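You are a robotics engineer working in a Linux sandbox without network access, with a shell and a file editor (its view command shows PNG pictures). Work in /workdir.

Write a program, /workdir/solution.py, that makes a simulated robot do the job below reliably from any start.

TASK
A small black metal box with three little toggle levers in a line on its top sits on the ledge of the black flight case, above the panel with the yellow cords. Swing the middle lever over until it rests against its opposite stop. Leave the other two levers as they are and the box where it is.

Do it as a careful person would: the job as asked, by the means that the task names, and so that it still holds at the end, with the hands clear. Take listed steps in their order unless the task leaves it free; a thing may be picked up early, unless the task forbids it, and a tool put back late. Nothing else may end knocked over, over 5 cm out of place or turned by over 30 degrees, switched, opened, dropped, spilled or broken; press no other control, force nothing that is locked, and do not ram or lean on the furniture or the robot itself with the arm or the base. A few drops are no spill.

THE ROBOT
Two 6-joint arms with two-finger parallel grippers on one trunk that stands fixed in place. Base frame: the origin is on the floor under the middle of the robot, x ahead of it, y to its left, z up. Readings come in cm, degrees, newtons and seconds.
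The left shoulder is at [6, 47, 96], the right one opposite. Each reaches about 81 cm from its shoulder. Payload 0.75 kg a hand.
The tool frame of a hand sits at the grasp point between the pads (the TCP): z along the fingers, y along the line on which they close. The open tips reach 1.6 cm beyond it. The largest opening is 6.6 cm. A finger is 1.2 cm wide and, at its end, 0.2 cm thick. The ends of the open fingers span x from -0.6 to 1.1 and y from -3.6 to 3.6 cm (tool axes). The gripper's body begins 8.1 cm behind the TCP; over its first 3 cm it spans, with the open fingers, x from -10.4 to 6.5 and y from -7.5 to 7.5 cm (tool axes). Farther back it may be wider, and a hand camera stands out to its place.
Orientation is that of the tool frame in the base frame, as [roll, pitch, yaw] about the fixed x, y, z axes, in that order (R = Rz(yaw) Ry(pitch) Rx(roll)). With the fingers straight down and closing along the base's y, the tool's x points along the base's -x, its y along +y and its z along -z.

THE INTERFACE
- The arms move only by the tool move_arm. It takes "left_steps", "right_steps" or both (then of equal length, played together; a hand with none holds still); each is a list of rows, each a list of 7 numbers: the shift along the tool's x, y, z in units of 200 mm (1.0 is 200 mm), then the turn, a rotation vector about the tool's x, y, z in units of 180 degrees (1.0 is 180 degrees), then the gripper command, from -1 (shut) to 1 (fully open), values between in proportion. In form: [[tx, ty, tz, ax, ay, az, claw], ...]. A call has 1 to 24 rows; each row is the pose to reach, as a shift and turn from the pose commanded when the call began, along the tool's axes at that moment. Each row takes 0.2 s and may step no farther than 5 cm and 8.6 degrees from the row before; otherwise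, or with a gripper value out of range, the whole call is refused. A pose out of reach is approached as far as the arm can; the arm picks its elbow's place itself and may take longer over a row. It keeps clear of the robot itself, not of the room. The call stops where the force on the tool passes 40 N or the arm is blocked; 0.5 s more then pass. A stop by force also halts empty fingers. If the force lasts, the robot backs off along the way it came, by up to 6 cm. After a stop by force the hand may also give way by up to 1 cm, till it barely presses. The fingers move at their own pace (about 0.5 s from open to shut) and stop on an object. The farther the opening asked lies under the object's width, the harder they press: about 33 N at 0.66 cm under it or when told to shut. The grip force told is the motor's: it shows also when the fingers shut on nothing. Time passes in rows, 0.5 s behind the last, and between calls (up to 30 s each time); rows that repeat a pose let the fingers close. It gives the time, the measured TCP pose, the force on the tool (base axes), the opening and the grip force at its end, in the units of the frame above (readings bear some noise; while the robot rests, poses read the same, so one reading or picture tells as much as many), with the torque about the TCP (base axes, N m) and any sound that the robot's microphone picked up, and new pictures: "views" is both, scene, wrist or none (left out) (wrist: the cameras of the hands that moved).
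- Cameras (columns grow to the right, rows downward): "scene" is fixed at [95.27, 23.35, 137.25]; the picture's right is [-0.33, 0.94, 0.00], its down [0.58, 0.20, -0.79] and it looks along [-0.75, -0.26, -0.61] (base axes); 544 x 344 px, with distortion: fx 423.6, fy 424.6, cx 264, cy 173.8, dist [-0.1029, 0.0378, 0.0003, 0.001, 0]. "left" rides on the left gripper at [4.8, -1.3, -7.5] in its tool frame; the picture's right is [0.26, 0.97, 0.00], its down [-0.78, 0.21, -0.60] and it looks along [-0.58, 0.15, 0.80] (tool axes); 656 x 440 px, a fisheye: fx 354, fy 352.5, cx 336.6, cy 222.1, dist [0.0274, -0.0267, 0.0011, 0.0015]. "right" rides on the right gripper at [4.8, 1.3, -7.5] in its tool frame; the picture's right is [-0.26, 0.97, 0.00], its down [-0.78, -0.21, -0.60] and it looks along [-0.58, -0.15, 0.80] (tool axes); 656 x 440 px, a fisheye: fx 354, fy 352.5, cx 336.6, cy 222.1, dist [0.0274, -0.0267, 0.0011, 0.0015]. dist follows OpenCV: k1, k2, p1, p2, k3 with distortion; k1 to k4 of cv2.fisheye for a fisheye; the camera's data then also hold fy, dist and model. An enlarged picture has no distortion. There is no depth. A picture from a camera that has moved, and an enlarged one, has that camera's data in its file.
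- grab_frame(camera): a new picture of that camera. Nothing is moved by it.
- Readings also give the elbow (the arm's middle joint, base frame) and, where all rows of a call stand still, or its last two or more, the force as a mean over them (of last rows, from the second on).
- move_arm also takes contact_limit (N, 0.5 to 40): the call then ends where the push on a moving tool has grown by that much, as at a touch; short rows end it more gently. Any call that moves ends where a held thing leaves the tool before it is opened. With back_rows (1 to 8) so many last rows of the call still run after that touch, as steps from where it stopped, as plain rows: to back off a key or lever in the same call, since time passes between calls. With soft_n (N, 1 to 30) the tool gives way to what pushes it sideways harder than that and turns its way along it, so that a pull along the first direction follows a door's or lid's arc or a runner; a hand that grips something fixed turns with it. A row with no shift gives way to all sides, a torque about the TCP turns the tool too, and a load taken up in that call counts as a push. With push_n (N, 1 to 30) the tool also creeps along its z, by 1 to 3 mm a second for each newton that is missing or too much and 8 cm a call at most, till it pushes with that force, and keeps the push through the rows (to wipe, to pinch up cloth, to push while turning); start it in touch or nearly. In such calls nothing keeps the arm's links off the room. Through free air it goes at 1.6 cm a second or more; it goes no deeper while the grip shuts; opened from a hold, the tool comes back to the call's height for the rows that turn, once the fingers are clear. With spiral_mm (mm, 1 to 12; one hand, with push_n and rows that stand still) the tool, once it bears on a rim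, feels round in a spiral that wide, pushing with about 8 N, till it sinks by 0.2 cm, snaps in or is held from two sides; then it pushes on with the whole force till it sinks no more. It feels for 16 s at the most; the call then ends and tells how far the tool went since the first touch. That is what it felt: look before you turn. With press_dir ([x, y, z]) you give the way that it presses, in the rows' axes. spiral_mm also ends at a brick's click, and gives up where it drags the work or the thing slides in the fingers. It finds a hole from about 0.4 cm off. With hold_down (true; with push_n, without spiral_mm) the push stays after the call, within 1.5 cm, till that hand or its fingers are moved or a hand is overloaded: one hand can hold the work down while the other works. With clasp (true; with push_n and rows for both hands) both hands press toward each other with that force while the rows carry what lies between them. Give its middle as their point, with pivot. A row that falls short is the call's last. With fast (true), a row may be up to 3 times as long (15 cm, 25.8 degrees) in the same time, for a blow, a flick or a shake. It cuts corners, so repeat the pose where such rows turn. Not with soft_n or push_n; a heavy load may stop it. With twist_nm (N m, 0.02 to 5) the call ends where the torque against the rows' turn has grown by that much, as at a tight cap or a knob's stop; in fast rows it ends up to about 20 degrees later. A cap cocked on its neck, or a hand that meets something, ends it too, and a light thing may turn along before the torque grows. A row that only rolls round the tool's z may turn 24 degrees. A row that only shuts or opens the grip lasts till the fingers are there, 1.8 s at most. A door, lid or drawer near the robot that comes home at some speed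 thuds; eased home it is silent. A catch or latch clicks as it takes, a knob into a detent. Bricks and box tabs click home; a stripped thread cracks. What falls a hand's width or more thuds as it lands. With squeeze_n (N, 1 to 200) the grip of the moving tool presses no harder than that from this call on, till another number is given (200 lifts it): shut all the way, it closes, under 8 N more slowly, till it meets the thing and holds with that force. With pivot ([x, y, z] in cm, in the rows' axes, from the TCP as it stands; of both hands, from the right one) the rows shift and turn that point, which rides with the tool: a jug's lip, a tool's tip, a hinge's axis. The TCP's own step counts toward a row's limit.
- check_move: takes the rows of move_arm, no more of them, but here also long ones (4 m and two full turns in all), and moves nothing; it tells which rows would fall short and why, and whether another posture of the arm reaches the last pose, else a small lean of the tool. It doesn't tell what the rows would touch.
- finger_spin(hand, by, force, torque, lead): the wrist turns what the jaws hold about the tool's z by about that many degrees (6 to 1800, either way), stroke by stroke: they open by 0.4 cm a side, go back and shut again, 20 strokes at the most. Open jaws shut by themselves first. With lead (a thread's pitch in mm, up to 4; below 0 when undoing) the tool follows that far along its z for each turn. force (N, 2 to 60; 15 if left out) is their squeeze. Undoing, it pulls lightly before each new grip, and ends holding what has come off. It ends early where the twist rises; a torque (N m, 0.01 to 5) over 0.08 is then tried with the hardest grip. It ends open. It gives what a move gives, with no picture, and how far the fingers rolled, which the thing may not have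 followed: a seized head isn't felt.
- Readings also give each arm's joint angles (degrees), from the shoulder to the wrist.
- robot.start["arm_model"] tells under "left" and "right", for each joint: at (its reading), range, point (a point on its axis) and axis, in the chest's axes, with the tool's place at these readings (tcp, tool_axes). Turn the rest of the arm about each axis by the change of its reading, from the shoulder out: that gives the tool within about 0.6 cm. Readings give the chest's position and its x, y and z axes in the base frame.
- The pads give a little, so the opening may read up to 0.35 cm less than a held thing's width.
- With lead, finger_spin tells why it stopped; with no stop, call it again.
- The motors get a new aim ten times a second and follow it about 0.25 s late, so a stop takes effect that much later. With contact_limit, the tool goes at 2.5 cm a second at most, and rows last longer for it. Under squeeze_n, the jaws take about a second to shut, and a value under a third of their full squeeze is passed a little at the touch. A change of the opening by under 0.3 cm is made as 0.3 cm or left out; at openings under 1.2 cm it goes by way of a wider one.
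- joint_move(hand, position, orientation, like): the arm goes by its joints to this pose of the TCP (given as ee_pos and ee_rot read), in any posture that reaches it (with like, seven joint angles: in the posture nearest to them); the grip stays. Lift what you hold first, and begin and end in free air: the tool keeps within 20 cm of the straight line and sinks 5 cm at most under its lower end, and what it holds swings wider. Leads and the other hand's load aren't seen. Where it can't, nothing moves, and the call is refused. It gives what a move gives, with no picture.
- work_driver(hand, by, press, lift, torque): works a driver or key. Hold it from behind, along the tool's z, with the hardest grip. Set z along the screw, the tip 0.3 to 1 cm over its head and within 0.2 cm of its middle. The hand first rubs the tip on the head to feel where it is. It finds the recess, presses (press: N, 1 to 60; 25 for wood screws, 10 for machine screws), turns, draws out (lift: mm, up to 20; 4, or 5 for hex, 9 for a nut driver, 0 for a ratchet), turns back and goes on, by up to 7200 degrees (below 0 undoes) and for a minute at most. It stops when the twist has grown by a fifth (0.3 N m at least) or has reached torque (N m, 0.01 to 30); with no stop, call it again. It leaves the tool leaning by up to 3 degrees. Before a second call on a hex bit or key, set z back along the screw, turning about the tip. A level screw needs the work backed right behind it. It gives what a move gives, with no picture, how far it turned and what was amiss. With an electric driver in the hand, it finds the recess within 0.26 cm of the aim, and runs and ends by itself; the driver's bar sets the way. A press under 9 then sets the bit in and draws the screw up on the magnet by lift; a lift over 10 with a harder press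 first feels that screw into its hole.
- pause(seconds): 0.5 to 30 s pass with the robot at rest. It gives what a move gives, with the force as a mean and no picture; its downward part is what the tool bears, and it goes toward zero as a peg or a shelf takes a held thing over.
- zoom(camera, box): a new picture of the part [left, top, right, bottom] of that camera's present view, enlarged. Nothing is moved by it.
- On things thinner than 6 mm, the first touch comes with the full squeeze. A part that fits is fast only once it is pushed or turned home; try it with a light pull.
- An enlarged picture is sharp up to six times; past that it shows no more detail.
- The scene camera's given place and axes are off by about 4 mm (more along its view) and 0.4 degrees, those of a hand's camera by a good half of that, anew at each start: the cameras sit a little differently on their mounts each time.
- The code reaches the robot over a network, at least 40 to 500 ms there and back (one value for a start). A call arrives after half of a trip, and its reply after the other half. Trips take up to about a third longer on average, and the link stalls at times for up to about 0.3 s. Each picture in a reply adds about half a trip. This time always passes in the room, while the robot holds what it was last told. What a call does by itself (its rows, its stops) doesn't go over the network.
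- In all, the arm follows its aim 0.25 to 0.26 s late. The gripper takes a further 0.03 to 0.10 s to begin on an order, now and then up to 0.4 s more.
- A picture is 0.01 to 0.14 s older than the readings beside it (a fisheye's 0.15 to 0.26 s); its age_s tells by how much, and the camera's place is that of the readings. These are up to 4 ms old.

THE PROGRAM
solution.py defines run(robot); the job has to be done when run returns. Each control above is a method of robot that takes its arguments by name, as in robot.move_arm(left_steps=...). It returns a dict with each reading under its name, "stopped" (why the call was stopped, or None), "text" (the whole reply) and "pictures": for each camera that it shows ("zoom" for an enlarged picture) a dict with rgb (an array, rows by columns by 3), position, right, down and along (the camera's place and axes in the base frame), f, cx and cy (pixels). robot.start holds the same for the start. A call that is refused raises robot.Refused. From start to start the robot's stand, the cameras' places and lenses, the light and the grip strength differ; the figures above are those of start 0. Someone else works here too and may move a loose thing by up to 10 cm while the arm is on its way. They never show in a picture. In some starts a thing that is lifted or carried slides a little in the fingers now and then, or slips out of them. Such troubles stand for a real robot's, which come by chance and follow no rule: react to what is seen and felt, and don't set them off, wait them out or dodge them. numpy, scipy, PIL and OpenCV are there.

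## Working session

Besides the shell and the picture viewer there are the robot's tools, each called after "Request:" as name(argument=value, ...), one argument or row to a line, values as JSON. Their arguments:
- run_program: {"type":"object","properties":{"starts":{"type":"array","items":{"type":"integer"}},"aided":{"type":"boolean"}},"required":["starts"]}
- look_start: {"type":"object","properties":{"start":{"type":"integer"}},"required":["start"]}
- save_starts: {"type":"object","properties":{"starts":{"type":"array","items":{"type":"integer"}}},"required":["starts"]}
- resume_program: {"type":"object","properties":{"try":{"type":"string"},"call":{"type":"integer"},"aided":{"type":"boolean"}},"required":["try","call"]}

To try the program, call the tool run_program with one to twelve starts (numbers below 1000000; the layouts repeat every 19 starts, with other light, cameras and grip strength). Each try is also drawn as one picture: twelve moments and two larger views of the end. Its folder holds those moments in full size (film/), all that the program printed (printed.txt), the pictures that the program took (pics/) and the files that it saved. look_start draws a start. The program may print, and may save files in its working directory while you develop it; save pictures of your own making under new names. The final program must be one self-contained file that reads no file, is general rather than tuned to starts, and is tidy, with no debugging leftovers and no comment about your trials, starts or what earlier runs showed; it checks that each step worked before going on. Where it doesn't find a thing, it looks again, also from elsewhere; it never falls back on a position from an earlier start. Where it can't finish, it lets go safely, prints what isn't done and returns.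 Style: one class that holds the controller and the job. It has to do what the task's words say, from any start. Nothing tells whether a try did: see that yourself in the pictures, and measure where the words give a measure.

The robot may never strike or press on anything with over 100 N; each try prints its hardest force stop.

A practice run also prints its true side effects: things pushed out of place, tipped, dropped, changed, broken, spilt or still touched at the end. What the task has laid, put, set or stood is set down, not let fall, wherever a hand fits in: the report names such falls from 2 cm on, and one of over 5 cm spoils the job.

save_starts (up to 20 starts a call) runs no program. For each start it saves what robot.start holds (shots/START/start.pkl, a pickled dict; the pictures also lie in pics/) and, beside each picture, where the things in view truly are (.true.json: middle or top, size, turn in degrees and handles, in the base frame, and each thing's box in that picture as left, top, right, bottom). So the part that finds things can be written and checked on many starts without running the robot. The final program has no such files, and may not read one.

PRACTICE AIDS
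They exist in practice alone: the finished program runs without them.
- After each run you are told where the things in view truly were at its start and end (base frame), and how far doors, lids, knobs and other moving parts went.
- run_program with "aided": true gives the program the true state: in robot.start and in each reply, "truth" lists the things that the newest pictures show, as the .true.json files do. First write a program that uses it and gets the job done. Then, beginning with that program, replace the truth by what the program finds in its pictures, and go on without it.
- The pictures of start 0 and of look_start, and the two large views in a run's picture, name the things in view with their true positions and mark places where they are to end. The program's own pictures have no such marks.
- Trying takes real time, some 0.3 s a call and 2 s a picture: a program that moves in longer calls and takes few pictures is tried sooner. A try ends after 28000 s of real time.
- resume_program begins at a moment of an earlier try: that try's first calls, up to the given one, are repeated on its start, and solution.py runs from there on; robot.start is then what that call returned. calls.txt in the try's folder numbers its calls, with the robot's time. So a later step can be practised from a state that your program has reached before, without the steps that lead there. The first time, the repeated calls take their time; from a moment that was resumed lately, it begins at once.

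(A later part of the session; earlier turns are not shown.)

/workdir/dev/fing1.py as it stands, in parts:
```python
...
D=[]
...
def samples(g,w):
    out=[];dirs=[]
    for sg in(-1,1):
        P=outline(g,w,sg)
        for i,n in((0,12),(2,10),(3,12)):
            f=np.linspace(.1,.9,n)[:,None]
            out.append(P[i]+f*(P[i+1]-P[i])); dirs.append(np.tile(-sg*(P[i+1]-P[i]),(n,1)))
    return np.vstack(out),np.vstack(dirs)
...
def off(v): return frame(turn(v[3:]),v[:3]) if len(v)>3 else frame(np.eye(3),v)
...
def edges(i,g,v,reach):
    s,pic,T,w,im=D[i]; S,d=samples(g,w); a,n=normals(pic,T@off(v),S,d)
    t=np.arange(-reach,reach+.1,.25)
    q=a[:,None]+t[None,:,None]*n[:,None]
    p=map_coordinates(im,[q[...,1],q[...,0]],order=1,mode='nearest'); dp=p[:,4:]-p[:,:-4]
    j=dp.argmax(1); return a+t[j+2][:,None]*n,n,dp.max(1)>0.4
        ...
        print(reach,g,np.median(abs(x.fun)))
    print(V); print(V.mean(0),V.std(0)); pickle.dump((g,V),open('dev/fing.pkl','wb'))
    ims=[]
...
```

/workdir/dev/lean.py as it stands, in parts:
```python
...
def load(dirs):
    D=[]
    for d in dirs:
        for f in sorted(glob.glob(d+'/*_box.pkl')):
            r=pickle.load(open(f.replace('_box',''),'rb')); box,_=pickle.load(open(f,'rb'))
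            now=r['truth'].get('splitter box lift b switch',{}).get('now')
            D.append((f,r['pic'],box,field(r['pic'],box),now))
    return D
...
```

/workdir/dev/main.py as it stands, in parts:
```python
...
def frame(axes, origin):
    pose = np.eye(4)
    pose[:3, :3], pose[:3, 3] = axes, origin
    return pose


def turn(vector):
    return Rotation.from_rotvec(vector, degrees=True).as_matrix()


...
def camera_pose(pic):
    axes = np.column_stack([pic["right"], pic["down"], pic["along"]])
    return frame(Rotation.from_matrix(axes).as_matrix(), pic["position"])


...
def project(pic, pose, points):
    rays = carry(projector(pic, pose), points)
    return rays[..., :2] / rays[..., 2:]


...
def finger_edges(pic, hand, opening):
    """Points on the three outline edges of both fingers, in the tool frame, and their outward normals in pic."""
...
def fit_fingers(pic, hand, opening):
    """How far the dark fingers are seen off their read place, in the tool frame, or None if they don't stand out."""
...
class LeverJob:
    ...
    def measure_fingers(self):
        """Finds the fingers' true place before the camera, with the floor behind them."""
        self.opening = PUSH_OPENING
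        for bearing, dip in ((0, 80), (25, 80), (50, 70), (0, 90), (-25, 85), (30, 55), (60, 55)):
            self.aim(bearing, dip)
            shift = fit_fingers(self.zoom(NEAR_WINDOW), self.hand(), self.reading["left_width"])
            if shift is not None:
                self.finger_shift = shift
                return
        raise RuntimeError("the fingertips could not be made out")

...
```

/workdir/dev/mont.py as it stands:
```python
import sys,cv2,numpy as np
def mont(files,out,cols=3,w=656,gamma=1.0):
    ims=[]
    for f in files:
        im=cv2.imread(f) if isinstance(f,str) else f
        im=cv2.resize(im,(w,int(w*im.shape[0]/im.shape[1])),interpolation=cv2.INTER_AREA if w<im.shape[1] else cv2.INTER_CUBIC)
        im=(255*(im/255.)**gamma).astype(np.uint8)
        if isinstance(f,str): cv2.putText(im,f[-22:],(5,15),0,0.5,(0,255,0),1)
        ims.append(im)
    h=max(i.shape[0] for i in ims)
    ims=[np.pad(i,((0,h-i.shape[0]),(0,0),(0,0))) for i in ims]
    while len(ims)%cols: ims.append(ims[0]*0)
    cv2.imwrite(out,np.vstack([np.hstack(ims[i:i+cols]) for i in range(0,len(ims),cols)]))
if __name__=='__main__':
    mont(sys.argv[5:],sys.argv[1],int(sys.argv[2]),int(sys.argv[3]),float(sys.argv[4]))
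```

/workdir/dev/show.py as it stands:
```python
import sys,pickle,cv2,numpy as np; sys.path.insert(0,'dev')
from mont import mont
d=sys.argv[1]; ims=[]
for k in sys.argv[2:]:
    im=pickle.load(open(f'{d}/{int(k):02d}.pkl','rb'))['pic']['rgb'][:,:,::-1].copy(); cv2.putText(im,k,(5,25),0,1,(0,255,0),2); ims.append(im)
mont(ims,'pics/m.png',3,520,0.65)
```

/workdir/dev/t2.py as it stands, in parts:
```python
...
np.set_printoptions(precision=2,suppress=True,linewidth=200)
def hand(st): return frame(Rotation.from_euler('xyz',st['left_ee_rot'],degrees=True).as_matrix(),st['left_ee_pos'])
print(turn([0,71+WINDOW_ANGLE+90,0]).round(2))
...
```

Request:
run_program(
  starts=[0,1,2,10],
  aided=true,
)

```text
start 0: the program ran to its end; ended at 54 s after 42 calls; force stops 0; side effects: none; picture: runs/007_start0/film.png
truly, at the start (base frame, cm): splitter box lift b switch middle [58.3, 4.3, 79.9], turned to -0.0 degrees (shut 0.0, open 44.0); valve compressor power switch middle [60.6, -3.3, 102.8], turned to 44.0 degrees (shut 0.0, open 44.0); headphone amp power switch middle [61.0, -3.0, 93.7], turned to 44.0 degrees (shut 0.0, open 44.0); splitter box lift c switch middle [55.6, 1.6, 79.9], turned to -0.0 degrees (shut 0.0, open 44.0); valve compressor bypass switch middle [65.2, 1.3, 101.8], turned to -0.0 degrees (shut 0.0, open 44.0); equaliser power switch middle [61.0, -3.0, 80.5], turned to 44.0 degrees (shut 0.0, open 44.0); splitter cord middle [53.0, -4.3, 68.8]; splitter box middle [59.1, 3.2, 76.8], turned -135.0 degrees; splitter box lift a switch middle [61.0, 7.0, 79.8], turned to -0.0 degrees (shut 0.0, open 44.0); valve compressor make up knob middle [70.8, 6.3, 102.3], turned to -0.0 degrees (shut 0.0, open 270.0); yellow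 link cord middle [72.8, -31.3, 101.9]; equaliser treble knob middle [68.0, 3.5, 80.8], turned to 135.0 degrees (shut 0.0, open 270.0)
truly, at the end (base frame, cm): splitter box lift b switch middle [59.1, 3.5, 79.9], turned to 43.9 degrees (shut 0.0, open 44.0); splitter box lift a switch middle [61.0, 7.0, 79.8], turned to -0.0 degrees (shut 0.0, open 44.0); splitter box lift c switch middle [55.7, 1.6, 79.9], turned to -0.0 degrees (shut 0.0, open 44.0); splitter box middle [59.1, 3.2, 76.8], turned -135.0 degrees; valve compressor bypass switch middle [65.2, 1.3, 101.8], turned to -0.0 degrees (shut 0.0, open 44.0); equaliser treble knob middle [68.0, 3.5, 80.8], turned to 135.0 degrees (shut 0.0, open 270.0); valve compressor power switch middle [60.6, -3.3, 102.8], turned to 44.0 degrees (shut 0.0, open 44.0); equaliser power switch middle [61.0, -3.0, 80.5], turned to 44.0 degrees (shut 0.0, open 44.0); valve compressor make up knob middle [70.8, 6.3, 102.3], turned to -0.0 degrees (shut 0.0, open 270.0); headphone amp source knob middle [75.4, 10.9, 92.6], turned to -0.0 degrees (shut 0.0, open 120.0); equaliser high mid knob middle [74.0, 9.5, 80.8], turned to 135.0 degrees (shut 0.0, open 270.0); valve compressor attack knob middle [76.1, 11.6, 102.3], turned to -0.0 degrees (shut 0.0, open 270.0); yellow patch cord plug middle [54.1, 9.5, 67.5], turned -135.0 degrees; headphone amp level knob middle [81.0, 16.5, 92.6], turned to -0.0 degrees (shut 0.0, open 270.0); equaliser low mid knob middle [80.0, 15.5, 80.8], turned to 135.0 degrees (shut 0.0, open 270.0); yellow patch cord plug middle [54.1, 9.5, 63.8], turned -135.0 degrees
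truly, parts that move: splitter box lift b switch turns from 0 (shut) to 44 (open) degrees: -0 at the start, -0 to 43.9 on the way, 43.9 at the end; valve compressor power switch turns from 0 (shut) to 44 (open) degrees: 44 at the start, 44 to 44 on the way, 44 at the end; headphone amp power switch turns from 0 (shut) to 44 (open) degrees: 44 at the start, 44 to 44 on the way, 44 at the end; splitter box lift c switch turns from 0 (shut) to 44 (open) degrees: -0 at the start, -0 to -0 on the way, -0 at the end; valve compressor bypass switch turns from 0 (shut) to 44 (open) degrees: -0 at the start, -0 to -0 on the way, -0 at the end; equaliser power switch turns from 0 (shut) to 44 (open) degrees: 44 at the start, 44 to 44 on the way, 44 at the end; splitter box lift a switch turns from 0 (shut) to 44 (open) degrees: -0 at the start, -0 to -0 on the way, -0 at the end; valve compressor make up knob turns from 0 (shut) to 270 (open) degrees: -0 at the start, -0 to -0 on the way, -0 at the end
Not done: the levers could not be made out.
pics 19 Fmax 25

start 1: the program ran to its end; ended at 54 s after 36 calls; force stops 0; side effects: none; picture: runs/007_start1/film.png
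truly, at the start (base frame, cm): valve compressor power switch middle [53.5, -10.4, 102.8], turned to 44.0 degrees (shut 0.0, open 44.0); headphone amp power switch middle [53.9, -10.1, 93.7], turned to 44.0 degrees (shut 0.0, open 44.0); valve compressor bypass switch middle [58.1, -5.8, 101.8], turned to -0.0 degrees (shut 0.0, open 44.0); valve compressor make up knob middle [63.7, -0.8, 102.3], turned to -0.0 degrees (shut 0.0, open 270.0); splitter box middle [52.0, -3.9, 76.8], turned -135.0 degrees; valve compressor attack knob middle [69.0, 4.5, 102.3], turned to -0.0 degrees (shut 0.0, open 270.0); headphone amp source knob middle [68.3, 3.8, 92.6], turned to -0.0 degrees (shut 0.0, open 120.0); equaliser treble knob middle [60.9, -3.6, 80.8], turned to 135.0 degrees (shut 0.0, open 270.0); yellow patch cord plug middle [47.1, 2.4, 67.5], turned -135.0 degrees; yellow link cord middle [65.8, -38.4, 101.9]; splitter cord middle [45.9, -11.4, 68.8]; valve compressor ratio knob middle [74.0, 9.5, 102.3], turned to -0.0 degrees (shut 0.0, open 120.0); equaliser high mid knob middle [66.9, 2.4, 80.8], turned to 135.0 degrees (shut 0.0, open 270.0); headphone amp level knob middle [74.0, 9.5, 92.6], turned to -0.0 degrees (shut 0.0, open 270.0); module rack eq level knob middle [72.8, -13.4, 118.8], turned to 135.0 degrees (shut 0.0, open 270.0); yellow patch cord plug middle [47.1, 2.4, 63.8], turned -135.0 degrees
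truly, at the end (base frame, cm): splitter box lift b switch middle [52.0, -3.5, 79.9], turned to 43.9 degrees (shut 0.0, open 44.0); splitter box lift a switch middle [53.9, -0.1, 79.8], turned to -0.0 degrees (shut 0.0, open 44.0); splitter box lift c switch middle [48.5, -5.5, 79.9], turned to -0.0 degrees (shut 0.0, open 44.0); valve compressor bypass switch middle [58.1, -5.8, 101.8], turned to -0.0 degrees (shut 0.0, open 44.0); splitter box middle [52.0, -3.9, 76.8], turned -135.0 degrees; valve compressor power switch middle [53.5, -10.4, 102.8], turned to 44.0 degrees (shut 0.0, open 44.0); valve compressor make up knob middle [63.7, -0.8, 102.3], turned to -0.0 degrees (shut 0.0, open 270.0); equaliser treble knob middle [60.9, -3.6, 80.8], turned to 135.0 degrees (shut 0.0, open 270.0); equaliser power switch middle [53.9, -10.1, 80.5], turned to 44.0 degrees (shut 0.0, open 44.0); headphone amp source knob middle [68.3, 3.8, 92.6], turned to -0.0 degrees (shut 0.0, open 120.0); equaliser high mid knob middle [66.9, 2.4, 80.8], turned to 135.0 degrees (shut 0.0, open 270.0); valve compressor attack knob middle [69.0, 4.5, 102.3], turned to -0.0 degrees (shut 0.0, open 270.0); yellow patch cord plug middle [47.1, 2.4, 67.5], turned -135.0 degrees; headphone amp level knob middle [74.0, 9.5, 92.6], turned to -0.0 degrees (shut 0.0, open 270.0); yellow patch cord plug middle [47.1, 2.4, 63.8], turned -135.0 degrees; equaliser low mid knob middle [72.9, 8.4, 80.8], turned to 135.0 degrees (shut 0.0, open 270.0)
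truly, parts that move: valve compressor power switch turns from 0 (shut) to 44 (open) degrees: 44 at the start, 44 to 44 on the way, 44 at the end; headphone amp power switch turns from 0 (shut) to 44 (open) degrees: 44 at the start, 44 to 44 on the way, 44 at the end; valve compressor bypass switch turns from 0 (shut) to 44 (open) degrees: -0 at the start, -0 to -0 on the way, -0 at the end; valve compressor make up knob turns from 0 (shut) to 270 (open) degrees: -0 at the start, -0 to -0 on the way, -0 at the end; valve compressor attack knob turns from 0 (shut) to 270 (open) degrees: -0 at the start, -0 to -0 on the way, -0 at the end; headphone amp source knob turns from 0 (shut) to 120 (open) degrees: -0 at the start, -0 to -0 on the way, -0 at the end; equaliser treble knob turns from 0 (shut) to 270 (open) degrees: 135 at the start, 135 to 135 on the way, 135 at the end; valve compressor ratio knob turns from 0 (shut) to 120 (open) degrees: -0 at the start, -0 to -0 on the way, -0 at the end
Done: the middle lever rests at its opposite stop and the other two are as they were.
pics 16 Fmax 26

start 2: the program ran to its end; ended at 50 s after 34 calls; force stops 0; side effects: none; picture: runs/007_start2/film.png
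truly, at the start (base frame, cm): splitter box lift b switch middle [54.8, 0.8, 79.9], turned to -0.0 degrees (shut 0.0, open 44.0); valve compressor power switch middle [57.1, -6.9, 102.8], turned to 44.0 degrees (shut 0.0, open 44.0); headphone amp power switch middle [57.4, -6.5, 93.7], turned to 44.0 degrees (shut 0.0, open 44.0); valve compressor bypass switch middle [61.7, -2.3, 101.8], turned to -0.0 degrees (shut 0.0, open 44.0); splitter box lift c switch middle [52.1, -1.9, 79.9], turned to -0.0 degrees (shut 0.0, open 44.0); valve compressor make up knob middle [67.2, 2.8, 102.3], turned to -0.0 degrees (shut 0.0, open 270.0); equaliser power switch middle [57.4, -6.5, 80.5], turned to 44.0 degrees (shut 0.0, open 44.0); splitter box lift a switch middle [57.4, 3.4, 79.8], turned to -0.0 degrees (shut 0.0, open 44.0); valve compressor attack knob middle [72.5, 8.1, 102.3], turned to -0.0 degrees (shut 0.0, open 270.0)
truly, at the end (base frame, cm): splitter box lift b switch middle [55.5, 0.0, 79.9], turned to 43.9 degrees (shut 0.0, open 44.0); splitter box lift a switch middle [57.5, 3.4, 79.8], turned to -0.0 degrees (shut 0.0, open 44.0); splitter box lift c switch middle [52.1, -1.9, 79.9], turned to -0.0 degrees (shut 0.0, open 44.0); headphone amp power switch middle [57.4, -6.5, 93.7], turned to 44.0 degrees (shut 0.0, open 44.0); valve compressor bypass switch middle [61.7, -2.3, 101.8], turned to -0.0 degrees (shut 0.0, open 44.0); splitter box middle [55.5, -0.4, 76.8], turned -135.0 degrees; valve compressor power switch middle [57.1, -6.9, 102.8], turned to 44.0 degrees (shut 0.0, open 44.0); valve compressor make up knob middle [67.2, 2.8, 102.3], turned to -0.0 degrees (shut 0.0, open 270.0); equaliser treble knob middle [64.4, -0.1, 80.8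], turned to 135.0 degrees (shut 0.0, open 270.0); equaliser power switch middle [57.4, -6.5, 80.5], turned to 44.0 degrees (shut 0.0, open 44.0); headphone amp source knob middle [71.8, 7.4, 92.6], turned to -0.0 degrees (shut 0.0, open 120.0); equaliser high mid knob middle [70.4, 5.9, 80.8], turned to 135.0 degrees (shut 0.0, open 270.0); valve compressor attack knob middle [72.5, 8.1, 102.3], turned to -0.0 degrees (shut 0.0, open 270.0); yellow patch cord plug middle [50.6, 6.0, 67.5], turned -135.0 degrees; headphone amp level knob middle [77.5, 13.0, 92.6], turned to -0.0 degrees (shut 0.0, open 270.0); valve compressor ratio knob middle [77.5, 13.0, 102.3], turned to -0.0 degrees (shut 0.0, open 120.0)
truly, parts that move: splitter box lift b switch turns from 0 (shut) to 44 (open) degrees: -0 at the start, -0 to 43.9 on the way, 43.9 at the end; valve compressor power switch turns from 0 (shut) to 44 (open) degrees: 44 at the start, 44 to 44 on the way, 44 at the end; headphone amp power switch turns from 0 (shut) to 44 (open) degrees: 44 at the start, 44 to 44 on the way, 44 at the end; valve compressor bypass switch turns from 0 (shut) to 44 (open) degrees: -0 at the start, -0 to -0 on the way, -0 at the end; splitter box lift c switch turns from 0 (shut) to 44 (open) degrees: -0 at the start, -0 to -0 on the way, -0 at the end; valve compressor make up knob turns from 0 (shut) to 270 (open) degrees: -0 at the start, -0 to -0 on the way, -0 at the end; equaliser power switch turns from 0 (shut) to 44 (open) degrees: 44 at the start, 44 to 44 on the way, 44 at the end; splitter box lift a switch turns from 0 (shut) to 44 (open) degrees: -0 at the start, -0 to -0 on the way, -0 at the end
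Done: the middle lever rests at its opposite stop and the other two are as they were.
pics 15 Fmax 24

start 10: the program ran to its end; ended at 54 s after 44 calls; force stops 0; side effects: none; picture: runs/007_start10/film.png
truly, at the start (base frame, cm): splitter box lift b switch middle [51.2, -2.8, 79.9], turned to -0.0 degrees (shut 0.0, open 44.0); valve compressor power switch middle [53.5, -10.4, 102.8], turned to 44.0 degrees (shut 0.0, open 44.0); headphone amp power switch middle [53.9, -10.1, 93.7], turned to 44.0 degrees (shut 0.0, open 44.0); valve compressor bypass switch middle [58.1, -5.8, 101.8], turned to -0.0 degrees (shut 0.0, open 44.0); splitter box lift c switch middle [48.5, -5.5, 79.9], turned to -0.0 degrees (shut 0.0, open 44.0); equaliser power switch middle [53.9, -10.1, 80.5], turned to 44.0 degrees (shut 0.0, open 44.0); splitter box middle [52.0, -3.9, 76.8], turned -135.0 degrees; valve compressor make up knob middle [63.7, -0.8, 102.3], turned to -0.0 degrees (shut 0.0, open 270.0); splitter box lift a switch middle [53.9, -0.1, 79.8], turned to -0.0 degrees (shut 0.0, open 44.0); valve compressor attack knob middle [69.0, 4.5, 102.3], turned to -0.0 degrees (shut 0.0, open 270.0); splitter cord middle [45.9, -11.4, 68.8]; headphone amp source knob middle [68.3, 3.8, 92.6], turned to -0.0 degrees (shut 0.0, open 120.0); equaliser treble knob middle [60.9, -3.6, 80.8], turned to 135.0 degrees (shut 0.0, open 270.0); valve compressor ratio knob middle [74.0, 9.5, 102.3], turned to -0.0 degrees (shut 0.0, open 120.0); yellow patch cord plug middle [47.1, 2.4, 67.5], turned -135.0 degrees; headphone amp level knob middle [74.0, 9.5, 92.6], turned to -0.0 degrees (shut 0.0, open 270.0)
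truly, at the end (base frame, cm): splitter box lift b switch middle [52.2, -3.7, 79.9], turned to 43.9 degrees (shut 0.0, open 44.0); splitter box lift a switch middle [54.1, -0.3, 79.8], turned to -0.0 degrees (shut 0.0, open 44.0); splitter box lift c switch middle [48.7, -5.6, 79.9], turned to -0.0 degrees (shut 0.0, open 44.0); headphone amp power switch middle [53.9, -10.1, 93.7], turned to 44.0 degrees (shut 0.0, open 44.0); splitter box middle [52.2, -4.0, 76.8], turned -135.0 degrees; valve compressor bypass switch middle [58.1, -5.8, 101.8], turned to -0.0 degrees (shut 0.0, open 44.0); equaliser treble knob middle [60.9, -3.6, 80.8], turned to 135.0 degrees (shut 0.0, open 270.0); valve compressor power switch middle [53.5, -10.4, 102.8], turned to 44.0 degrees (shut 0.0, open 44.0); equaliser power switch middle [53.9, -10.1, 80.5], turned to 44.0 degrees (shut 0.0, open 44.0); valve compressor make up knob middle [63.7, -0.8, 102.3], turned to -0.0 degrees (shut 0.0, open 270.0); headphone amp source knob middle [68.3, 3.8, 92.6], turned to -0.0 degrees (shut 0.0, open 120.0); equaliser high mid knob middle [66.9, 2.4, 80.8], turned to 135.0 degrees (shut 0.0, open 270.0); valve compressor attack knob middle [69.0, 4.5, 102.3], turned to -0.0 degrees (shut 0.0, open 270.0); yellow patch cord plug middle [47.1, 2.4, 67.5], turned -135.0 degrees; headphone amp level knob middle [74.0, 9.5, 92.6], turned to -0.0 degrees (shut 0.0, open 270.0); yellow patch cord plug middle [47.1, 2.4, 63.8], turned -135.0 degrees
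truly, parts that move: splitter box lift b switch turns from 0 (shut) to 44 (open) degrees: -0 at the start, -0 to 43.9 on the way, 43.9 at the end; valve compressor power switch turns from 0 (shut) to 44 (open) degrees: 44 at the start, 44 to 44 on the way, 44 at the end; headphone amp power switch turns from 0 (shut) to 44 (open) degrees: 44 at the start, 44 to 44 on the way, 44 at the end; valve compressor bypass switch turns from 0 (shut) to 44 (open) degrees: -0 at the start, -0 to -0 on the way, -0 at the end; splitter box lift c switch turns from 0 (shut) to 44 (open) degrees: -0 at the start, -0 to -0 on the way, -0 at the end; equaliser power switch turns from 0 (shut) to 44 (open) degrees: 44 at the start, 44 to 44 on the way, 44 at the end; valve compressor make up knob turns from 0 (shut) to 270 (open) degrees: -0 at the start, -0 to -0 on the way, -0 at the end; splitter box lift a switch turns from 0 (shut) to 44 (open) degrees: -0 at the start, -0 to -0 on the way, -0 at the end
Done: the middle lever rests at its opposite stop and the other two are as they were.
pics 20 Fmax 23
```

```bash
cd /workdir; for s in 0 10; do echo == $s; cut -c1-150 runs/007_start$s/log.txt | grep -v '^zoom.*190, 0' | sed 's/None None//'; done; python dev/show.py runs/007_start0 1 2 3 4 12 13 14 15 16
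```

```text
== 0
  move right err [ 0.05  0.11 -0.22] F 16  [51.7, -6.7, 0.0, 106.3, 0.0, 81.8, 51.5]
  move left err [-0.07  0.23  0.28] F 20  [57.4, 10.0, 0.0, 74.8, 7.6, 99.8, 58.4]
fingers [ 0.36 -0.45 -0.32]
  move left err [ 0.16 -0.16 -0.54] F 2  [59.4, 10.0, 0.0, 74.6, 0.3, 97.0, 59.1]
  move left err [ 0.   -0.31 -0.34] F 20  [67.4, 5.0, 0.0, 80.2, -23.7, 86.3, 69.1]
zoom 1 [230, 15, 430, 215] clock 8.0
found [58.5  2.5 79.6]
  move left err [-0.34 -0.01  0.91] F 16  [34.1, 23.9, 0.0, 94.0, 32.0, 17.7, -128.0]
look True tip [ -1.37 -10.05  12.05] box [58.84  4.5  78.72] sides [-1 -1 -1] true [58.6, 3.9, 78.6] -0.0
  move left err [0.2  0.21 0.09] F 17  [34.5, 32.1, 0.0, 88.4, 26.6, 16.3, -123.4]
look True tip [-2.21 -7.97  7.58] box [58.67  4.42 78.73] sides [-1 -1 -1] true [58.6, 3.9, 78.6] -0.0
  move left err [-0.   -0.06 -0.11] F 18  [37.1, 38.3, 0.0, 83.1, 23.2, 14.1, -119.3]
look True tip [-0.53 -5.45  4.85] box [58.63  4.36 78.78] sides [-1 -1 -1] true [58.6, 3.9, 78.6] -0.0
  move left err [ 0.2  -0.06  0.12] F 21  [38.0, 43.4, 0.0, 76.9, 18.0, 14.5, -113.0]
look True tip [-0.16 -3.39  3.14] box [58.57  4.32 78.76] sides [-1 -1 -1] true [58.6, 3.9, 78.6] -0.0
  move left err [-0.03  0.07  0.03] F 21  [38.2, 46.3, 0.0, 73.7, 17.8, 15.0, -112.7]
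look True tip [-0.04 -2.45  2.07] box [58.52  4.3  78.73] sides [-1 -1 -1] true [58.6, 3.9, 78.6] -0.0
  move left err [ 0.08 -0.03 -0.  ] F 22  [38.3, 48.8, 0.0, 69.6, 16.7, 16.9, -111.4]
look True tip [ 0.03 -1.44  1.58] box [58.53  4.31 78.74] sides [-1 -1 -1] true [58.6, 3.9, 78.6] -0.0
  move left err [-0.2  -0.01  0.01] F 18  [38.5, 48.9, 0.0, 69.5, 16.7, 16.4, -111.4]
look True tip [ 0.18 -1.32  1.59] box [58.53  4.3  78.72] sides [-1 -1 -1] true [58.6, 3.9, 78.6] -0.0
  move left err [-0.08 -0.1  -0.11] F 23  [38.5, 49.5, 0.0, 68.7, 16.7, 16.4, -111.4]
look True tip [ 0.18 -1.05  1.44] box [58.54  4.3  78.72] sides [-1 -1 -1] true [58.6, 3.9, 78.6] 0.7
  move left err [-0.07  0.06 -0.15] F 25  [38.5, 50.0, 0.0, 67.6, 15.0, 17.4, -109.5]
look True tip [ 0.08 -0.95  1.38] box [58.58  4.28 78.74] sides [-1 -1 -1] true [58.7, 3.9, 78.6] 3.3
  move left err [ 0.04 -0.07  0.01] F 25  [38.4, 50.4, 0.0, 66.5, 15.7, 18.1, -110.1]
look True tip [ 0.1  -0.66  1.55] box [58.62  4.27 78.74] sides [-1  0 -1] true [58.7, 3.9, 78.6] 15.5
  move left err [-0.07  0.04  0.06] F 22  [38.4, 50.7, 0.0, 65.9, 15.8, 18.1, -110.4]
look True tip [ 0.06 -0.46  1.63] box [58.6   4.27 78.71] sides [-1  0 -1] true [58.7, 3.9, 78.6] 43.9
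  move left err [ 0.13 -0.06  0.11] F 24  [38.4, 51.4, 0.0, 64.6, 15.6, 18.6, -110.2]
look True tip [-0.01 -0.07  1.67] box [58.6   4.26 78.69] sides [-1  1 -1] true [58.7, 3.9, 78.6] 43.9
  move left err [-0.19  0.12 -3.04] F 10  [38.3, 48.0, 0.0, 61.7, 11.1, 27.1, -105.5]
  move left err [-0.02 -0.34  0.96] F 21  [33.4, 23.8, 0.0, 95.1, 29.2, 17.1, -127.4]
look True tip [ -2.45 -10.7   11.36] box [58.81  4.48 78.79] sides [-1  0 -1] true [58.7, 3.9, 78.6] 43.9
  move left err [-0.12  0.23  1.6 ] F 17  [32.8, 26.3, 0.0, 92.8, 31.2, 16.6, -129.6]
look True tip [-3.11 -9.65 10.66] box [58.8   4.49 78.7 ] sides [-1  0 -1] true [58.7, 3.9, 78.6] 43.9
  move left err [ 0.37 -0.02 -1.42] F 16  [33.5, 26.4, 0.0, 98.4, 36.0, 13.4, -133.7]
look True tip [ -2.27 -11.77   7.53] box [58.73  4.47 78.73] sides [-1  0 -1] true [58.7, 3.9, 78.6] 43.9
  move left err [-0.24  0.18  0.91] F 13  [32.1, 26.3, 0.0, 89.6, 26.2, 20.5, -124.7]
look True tip [-3.89 -9.32 11.94] box [58.86  4.44 78.75] sides [-1  0 -1] true [58.7, 3.9, 78.6] 43.9
  move left err [0.49 0.22 0.7 ] F 7  [32.9, 26.3, 0.0, 92.4, 29.4, 17.5, -127.5]
look True tip [-3.02 -9.72 10.71] box [58.81  4.47 78.7 ] sides [-1  0 -1] true [58.7, 3.9, 78.6] 43.9
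== 10
  move right err [ 0.27  0.34 -0.45] F 15  [51.8, -5.5, 0.0, 105.4, 0.0, 81.4, 51.6]
  move left err [-0.13  0.1   0.35] F 16  [40.3, 14.4, 0.0, 80.1, 5.7, 91.7, 40.0]
fingers [ 0.25  0.04 -0.11]
  move left err [ 0.18 -0.13 -0.91] F 18  [41.6, 14.4, 0.0, 81.0, 0.3, 87.2, 41.6]
  move left err [ 0.1   0.   -0.31] F 16  [46.4, 12.0, 0.0, 83.0, 1.7, 71.5, -9.4]
zoom 1 [230, 15, 430, 215] clock 8.7
found [51.1 -2.9 78.9]
  move left err [-0.06 -0.53  1.97] F 7  [45.8, 20.3, 0.0, 99.3, 2.7, 13.1, -87.1]
look True tip [ -1.34 -10.86  12.41] box [51.96 -2.3  78.87] sides [-1 -1 -1] true [51.6, -3.2, 78.6] -0.0
  move left err [-0.39  0.58 -0.81] F 16  [45.5, 30.0, 0.0, 93.9, 2.1, 11.8, -85.8]
look True tip [-1.76 -8.77  6.63] box [52.24 -2.06 78.92] sides [-1 -1 -1] true [51.6, -3.2, 78.6] -0.0
  move left err [0.43 0.1  0.22] F 18  [46.6, 36.9, 0.0, 84.7, -3.5, 12.8, -79.4]
look True tip [-0.93 -5.19  5.32] box [52.14 -2.12 78.86] sides [-1 -1 -1] true [51.6, -3.2, 78.6] -0.0
  move left err [ 0.   -0.15 -0.06] F 20  [47.6, 42.4, 0.0, 78.9, -4.4, 13.5, -77.8]
look True tip [ 0.16 -3.43  3.  ] box [52.1  -2.04 78.78] sides [-1 -1 -1] true [51.6, -3.2, 78.6] -0.0
  move left err [-0.06 -0.1   0.08] F 21  [47.6, 45.3, 0.0, 75.4, -4.7, 14.3, -77.7]
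look True tip [ 0.16 -2.4   2.08] box [52.1  -2.06 78.76] sides [-1 -1 -1] true [51.6, -3.2, 78.6] -0.0
  move left err [-0.16 -0.1   0.  ] F 21  [47.6, 47.4, 0.0, 72.3, -4.0, 15.4, -78.5]
look True tip [ 0.23 -1.57  1.6 ] box [52.11 -2.07 78.76] sides [-1 -1 -1] true [51.6, -3.2, 78.6] -0.0
  move left err [-0.03  0.03 -0.09] F 19  [47.4, 47.9, 0.0, 71.7, -4.2, 15.4, -78.2]
look True tip [ 0.02 -1.38  1.47] box [52.1  -2.1  78.75] sides [-1 -1 -1] true [51.6, -3.2, 78.6] -0.0
  move left err [ 0.07 -0.05  0.07] F 22  [47.4, 48.2, 0.0, 70.8, -3.3, 15.4, -79.1]
look True tip [ 0.03 -1.01  1.61] box [52.07 -2.11 78.76] sides [-1 -1 -1] true [51.6, -3.2, 78.6] -0.0
  move left err [0.   0.08 0.03] F 23  [47.3, 48.8, 0.0, 69.4, -3.3, 17.0, -79.1]
look True tip [-0.04 -0.83  1.59] box [52.06 -2.13 78.77] sides [-1 -1 -1] true [51.6, -3.2, 78.6] 0.9
  move left err [-0.14  0.04 -0.12] F 23  [47.3, 49.2, 0.0, 68.9, -1.5, 17.0, -81.2]
look True tip [ 0.09 -0.76  1.41] box [52.08 -2.17 78.79] sides [-1 -1 -1] true [51.6, -3.2, 78.6] 1.6
  move left err [-0.03  0.08 -0.21] F 23  [47.3, 49.5, 0.0, 68.5, -2.5, 16.8, -80.0]
look True tip [ 0.05 -0.7   1.35] box [52.2  -2.2  78.78] sides [-1 -1 -1] true [51.7, -3.2, 78.6] 2.5
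  move left err [ 0.11 -0.03  0.05] F 23  [47.3, 49.8, 0.0, 67.8, -3.2, 16.9, -79.8]
look True tip [-0.03 -0.45  1.6 ] box [52.27 -2.29 78.79] sides [-1  0 -1] true [51.8, -3.3, 78.6] 13.1
  move left err [ 0.03 -0.1   0.22] F 23 None click [47.2, 50.4, 0.0, 66.3, -1.0, 17.7, -81.5]
look True tip [ 0.08 -0.11  1.75] box [52.24 -2.33 78.8 ] sides [-1  1 -1] true [51.8, -3.3, 78.6] 43.9
  move left err [-0.15  0.39 -3.03] F 8  [47.0, 46.6, 0.0, 64.2, -0.3, 26.1, -82.3]
  move left err [ 0.11 -0.03  1.04] F 19  [43.2, 22.0, 0.0, 97.9, 11.9, 14.6, -97.5]
look True tip [ -3.1  -10.94  11.35] box [52.31 -2.52 79.08] sides [-1  0 -1] true [51.8, -3.3, 78.6] 43.9
  move left err [-0.06  0.1   1.53] F 15  [44.0, 24.7, 0.0, 95.6, 5.5, 12.9, -90.4]
look True tip [-2.9  -9.53 10.57] box [52.3  -2.5  79.03] sides [-1  0 -1] true [51.8, -3.3, 78.6] 43.9
  move left err [ 0.41 -0.23 -1.11] F 15  [44.9, 24.7, 0.0, 100.2, 7.0, 10.7, -91.3]
look True tip [ -1.84 -11.54   7.91] box [52.54 -2.15 78.96] sides [-1  0 -1] true [51.8, -3.3, 78.6] 43.9
  move left err [-0.45 -0.01  0.3 ] F 12  [42.2, 24.7, 0.0, 93.7, 10.9, 16.3, -96.6]
look True tip [-4.1  -9.44 11.13] box [52.31 -2.62 79.19] sides [-1  0 -1] true [51.8, -3.3, 78.6] 43.9
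  move left err [ 0.34 -0.06  0.5 ] F 10  [44.3, 24.7, 0.0, 95.1, 5.3, 14.2, -90.1]
look True tip [-2.58 -9.58 10.65] box [52.27 -2.5  79.03] sides [-1  1 -1] true [51.8, -3.3, 78.6] 43.9
```

View /workdir/pics/m.png

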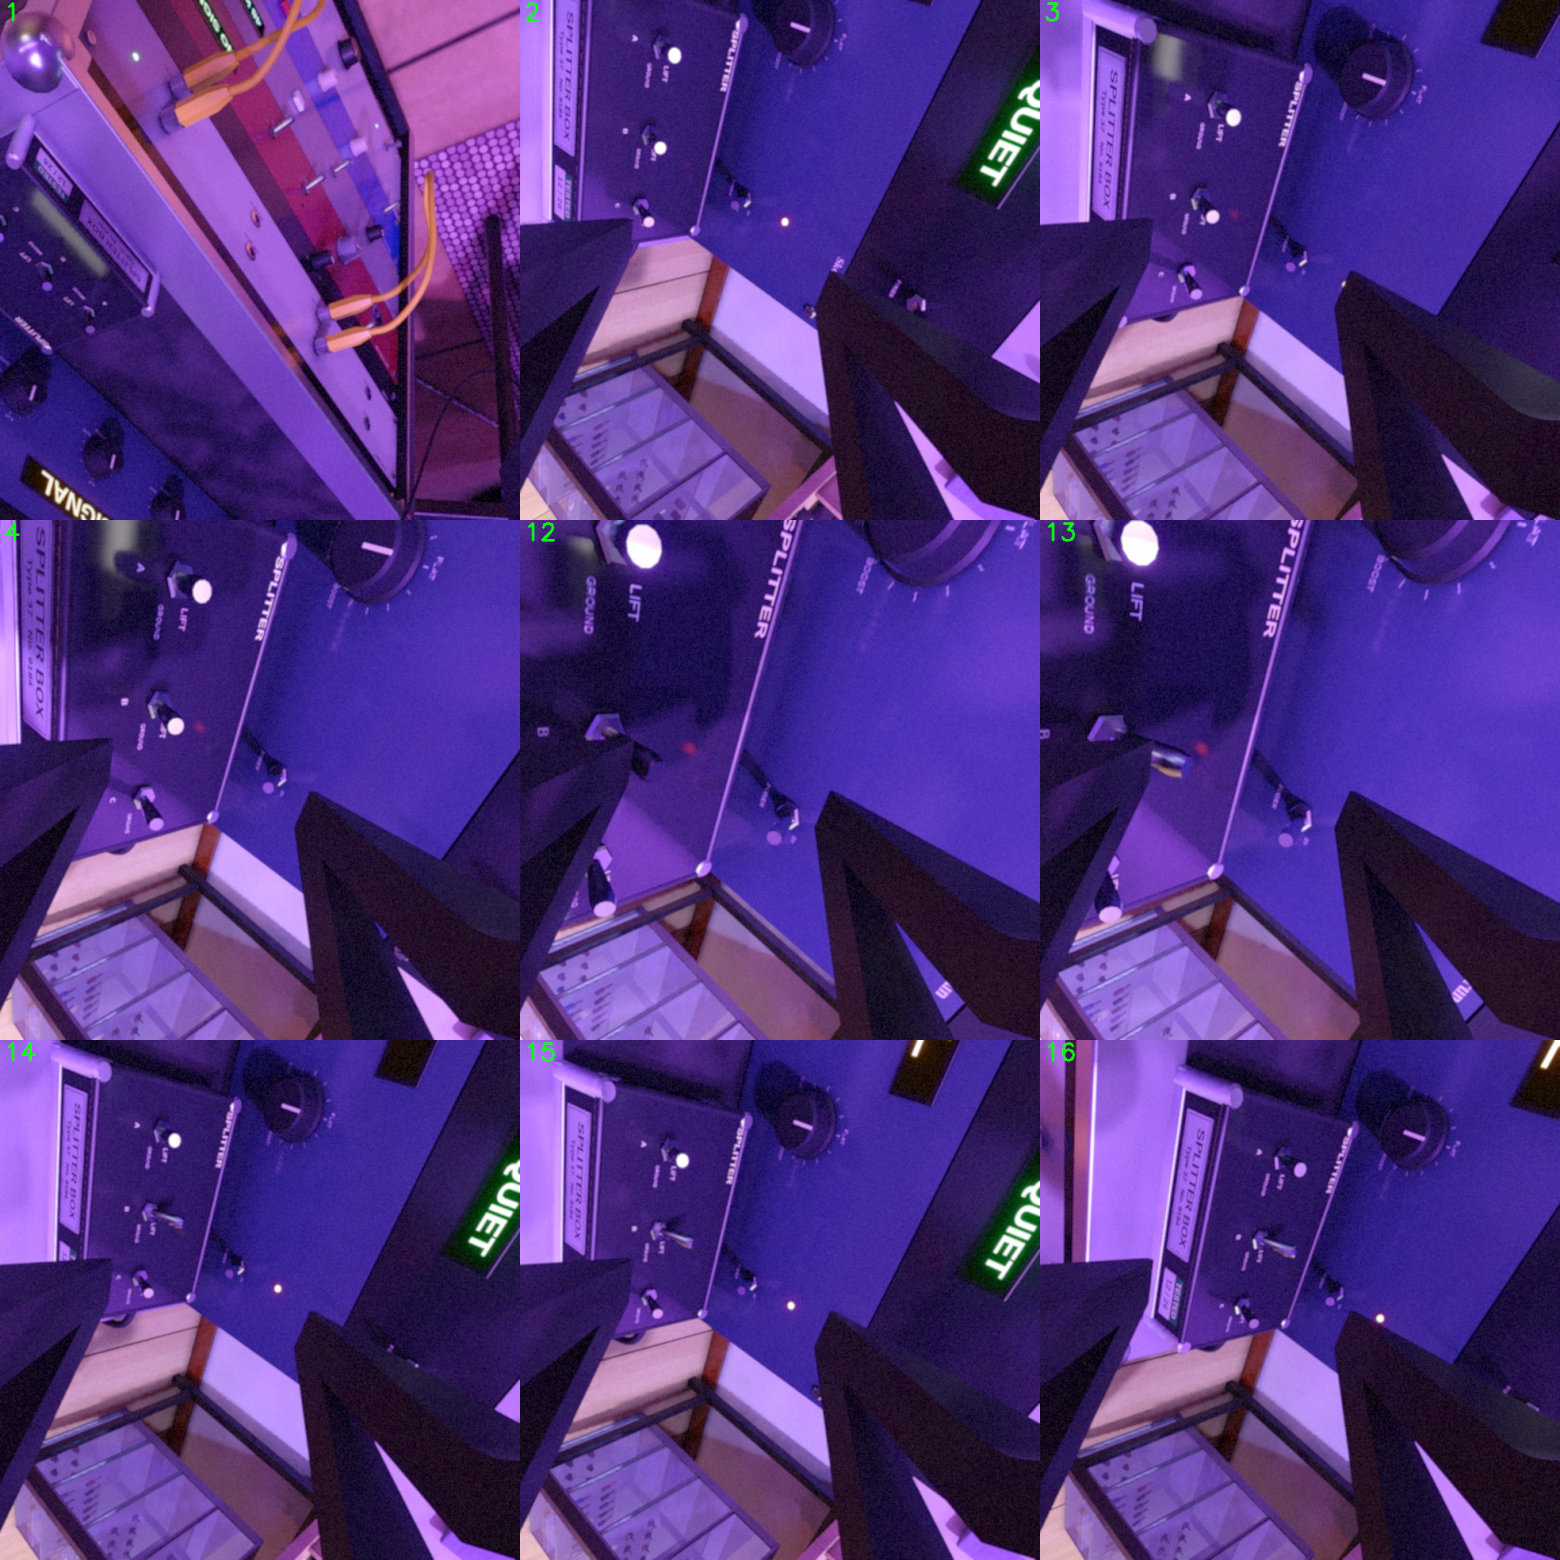

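```bash
cd /workdir; cat > dev/fing2.py <<'E'
import sys; sys.path.insert(0,'dev')
from fing1 import *
g,V=pickle.load(open('dev/fing.pkl','rb'))
E=[edges(i,g,V[D[i][0]],4) for i in range(36)]
for mode in ('pos','pos+w','all'):
    def res(x):
        g=x[:9]; V=x[9:].reshape(12,8); r=[]
        for (s,pic,T,w,im),(e,n,ok) in zip(D,E):
            r.append((((project(pic,T@off(V[s,:6]),samples(g,w+V[s,6])[0])-e)*n).sum(1)-V[s,7])[ok]/.5)
        sd={'pos':[.3,.3,.3,.01,.01,.01,.001,1],'pos+w':[.3,.3,.3,.01,.01,.01,.2,1],'all':[.3,.3,.3,2,2,2,.2,1]}[mode]
        return np.r_[np.concatenate(r),(V/sd).ravel(),(g[2]-1.6)/.02]
    x=least_squares(res,np.r_[g,np.c_[V[:,:3],np.zeros((12,5))].ravel()],loss='cauchy',max_nfev=25)
    print(mode,x.cost,np.median(abs(x.fun))*.5,x.x[:9]); print(x.x[9:].reshape(12,8))
E
time python dev/fing2.py
cat > dev/contact.py <<'E'
import sys,re,numpy as np
for d in sys.argv[1:]:
    out=[]
    for l in open(d+'/log.txt'):
        if l.startswith('fingers'): f=l.strip()
        m=re.match(r'look True tip \[(.*?)\].*\] (\S+)$',l)
        if m and m[2]!='None' and 0.5<float(m[2])<21:
            x,y,z=map(float,m[1].split()); t=np.radians(float(m[2])-22); out.append('%.2f(z%.2f,%s)'%(-y*np.cos(t)+z*np.sin(t),z,m[2]))
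    print(d,f,*out)
E
python dev/contact.py runs/007_*
```

```text
pos 1000.5698689023127 0.3500696162779935 [ 0.873 -0.136  1.6    0.236  0.202  0.426 -0.345 -0.027  0.095]
[[ 0.381 -0.441 -0.325 -0.001  0.001  0.202 -0.     1.74 ]
 [-0.55  -0.065  0.714  0.    -0.     0.122  0.067  0.72 ]
 [ 0.058  0.007  0.274  0.002  0.     0.138 -0.     1.323]
 [ 0.123  0.026 -0.513 -0.001 -0.     0.252 -0.     1.777]
 [-0.151 -0.049  0.435 -0.001 -0.001 -0.001  0.108  0.39 ]
 [ 0.043 -0.128 -0.099 -0.003  0.     0.    -0.     2.062]
 [-0.09   0.155 -0.142 -0.002  0.     0.006 -0.038  1.794]
 [ 0.061 -0.082 -0.176  0.001 -0.     0.    -0.     1.808]
 [ 0.06   0.198  0.194  0.     0.001 -0.006  0.     1.647]
 [-0.527  0.01   0.616  0.     0.     0.123  0.     2.159]
 [ 0.214  0.019 -0.174 -0.909 -0.001  0.002  0.     1.163]
 [-0.366 -0.054  0.181  0.004 -0.001  0.631  0.     1.437]]
pos+w 960.2199979302909 0.32833109271519767 [ 0.886 -0.133  1.6    0.222  0.202  0.427 -0.345 -0.025  0.095]
[[ 0.387 -0.443 -0.33  -0.001  0.001  0.211 -0.033  2.491]
 [-0.558 -0.064  0.72   0.    -0.     0.142  0.061  0.825]
 [ 0.066  0.005  0.265  0.002  0.     0.196 -0.03   1.944]
 [ 0.128  0.026 -0.514 -0.    -0.     0.352 -0.026  2.35 ]
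 [-0.155 -0.049  0.434 -0.002 -0.001 -0.     0.095  0.644]
 [ 0.042 -0.129 -0.101 -0.004 -0.     0.001 -0.016  2.377]
 [-0.086  0.155 -0.147  0.     0.     0.088 -0.06   2.247]
 [ 0.085 -0.088 -0.217  0.    -0.     0.001 -0.06   2.648]
 [ 0.021  0.204  0.227  0.001  0.001 -0.003  0.042  0.721]
 [-0.571  0.018  0.658  0.001 -0.     0.137  0.044  1.36 ]
 [ 0.203  0.019 -0.169 -0.926 -0.001  0.002 -0.002  1.196]
 [-0.377 -0.052  0.192  0.004 -0.001  0.666 -0.001  1.49 ]]
all 894.897016728056 0.3169521486581206 [ 0.925 -0.129  1.6    0.252  0.196  0.433 -0.354 -0.057  0.1  ]
[[ 0.377 -0.443 -0.331  0.043  0.204  0.195 -0.031  4.623]
 [-0.56  -0.062  0.703  0.231 -0.103  0.244  0.066  2.521]
 [ 0.066  0.013  0.26   0.371  0.101  0.431 -0.035  4.127]
 [ 0.122  0.025 -0.517  0.059 -0.111  0.353 -0.023  4.444]
 [-0.138 -0.068  0.407 -0.414 -0.472 -0.285  0.069  3.009]
 [ 0.039 -0.14  -0.11  -0.307 -0.127 -0.213 -0.023  4.505]
 [-0.089  0.159 -0.152  0.227  0.176  0.224 -0.063  4.4  ]
 [ 0.083 -0.076 -0.216  0.396 -0.264  0.316 -0.052  4.715]
 [ 0.022  0.196  0.206 -0.104  0.245 -0.132  0.033  2.782]
 [-0.578  0.022  0.649  0.208 -0.126  0.206  0.054  2.973]
 [ 0.201  0.023 -0.174 -0.736 -0.322  0.088  0.001  3.278]
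 [-0.376 -0.042  0.158  0.588 -0.241  0.955  0.01   3.1  ]]
runs/007_start0 fingers [ 0.36 -0.45 -0.32] 0.46(z1.44,0.7) 0.46(z1.38,3.3) 0.48(z1.55,15.5)
runs/007_start1 fingers [-0.48 -0.08  0.63] 0.44(z1.55,1.6) 0.44(z1.57,10.8) 0.41(z1.55,18.5)
runs/007_start10 fingers [ 0.25  0.04 -0.11] 0.20(z1.59,0.9) 0.22(z1.41,1.6) 0.21(z1.35,2.5) 0.20(z1.60,13.1)
runs/007_start2 fingers [0.08 0.01 0.33] 0.14(z1.56,6.1) 0.16(z1.64,17.8)
real	0m45.588s
user	0m52.690s
sys	0m0.101s
```

```bash
cd /workdir; cat > dev/over.py <<'E'
import sys,pickle,glob; sys.path.insert(0,'dev')
from main import *
np.set_printoptions(precision=2,suppress=True,linewidth=200)
def hand(st): return frame(Rotation.from_euler('xyz',st['left_ee_rot'],degrees=True).as_matrix(),st['left_ee_pos'])
ims=[]
for d in sys.argv[1:]:
    n=0
    for f in sorted(glob.glob(d+'/*_box.pkl'))[::-1]:
        r=pickle.load(open(f.replace('_box',''),'rb')); box,sh=pickle.load(open(f,'rb')); pic=r['pic']
        now=r['truth']['splitter box lift b switch']['now']
        if not 0.5<now<21 or n>=2: continue
        n+=1
        H=hand(r['reading']); w=r['reading']['left_width']
        print(f,now,w,(np.linalg.inv(H)@camera_pose(pic))[:3,3],Rotation.from_matrix(box[:3,:3]).as_euler('xyz',degrees=True),fit_fingers(pic,H,w),sh)
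        c=project(pic,box,[0,-.4,1.3]); k=2.5
        M=np.array([[k,0,200-k*c[0]],[0,k,200-k*c[1]]])
        im=cv2.warpAffine(pic['rgb'][:,:,::-1],M,(400,400),flags=cv2.INTER_CUBIC); im=(255*(im/255.)**.5).astype(np.uint8)
        lever=box@frame(turn([22-now,0,0]),[.05,0,0]); a=np.linspace(0,6.28,16)
        P=np.r_[project(pic,H,finger_edges(pic,H,w)[0]+sh),project(pic,lever,np.c_[.26*np.cos(a),.26*np.sin(a),2.17+0*a])]
        for q in P: cv2.circle(im,tuple(np.round(M@[*q,1]).astype(int)),1,(0,255,0),-1)
        cv2.putText(im,f[9:-8]+' %.1f'%now,(5,20),0,.6,(0,255,0),1)
        ims.append(im)
while len(ims)%4: ims.append(ims[0]*0)
cv2.imwrite('pics/m.png',np.vstack([np.hstack(ims[i:i+4]) for i in range(0,len(ims),4)]))
E
python dev/over.py runs/007_*
```

```text
runs/007_start0/11_box.pkl 15.5 4.4 [ 4.77 -1.22 -7.42] [   0.96    0.43 -135.55] None [ 0.36 -0.45 -0.32]
runs/007_start0/10_box.pkl 3.3 4.42 [ 4.75 -1.25 -7.43] [   0.91    0.49 -135.62] None [ 0.36 -0.45 -0.32]
runs/007_start1/13_box.pkl 18.5 4.42 [ 4.78 -1.25 -7.41] [  -0.88    1.32 -136.12] None [-0.48 -0.08  0.63]
runs/007_start1/12_box.pkl 10.8 4.42 [ 4.77 -1.23 -7.41] [  -0.91    1.28 -136.15] None [-0.48 -0.08  0.63]
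runs/007_start10/13_box.pkl 13.1 4.41 [ 4.81 -1.33 -7.5 ] [   0.07   -4.95 -131.9 ] None [ 0.25  0.04 -0.11]
runs/007_start10/12_box.pkl 2.5 4.41 [ 4.83 -1.29 -7.48] [   0.05   -4.88 -131.63] None [ 0.25  0.04 -0.11]
runs/007_start2/12_box.pkl 17.8 4.41 [ 4.83 -1.33 -7.5 ] [  -1.71    0.88 -136.81] None [0.08 0.01 0.33]
runs/007_start2/11_box.pkl 6.1 4.42 [ 4.82 -1.34 -7.5 ] [  -1.68    0.78 -136.85] None [0.08 0.01 0.33]
```

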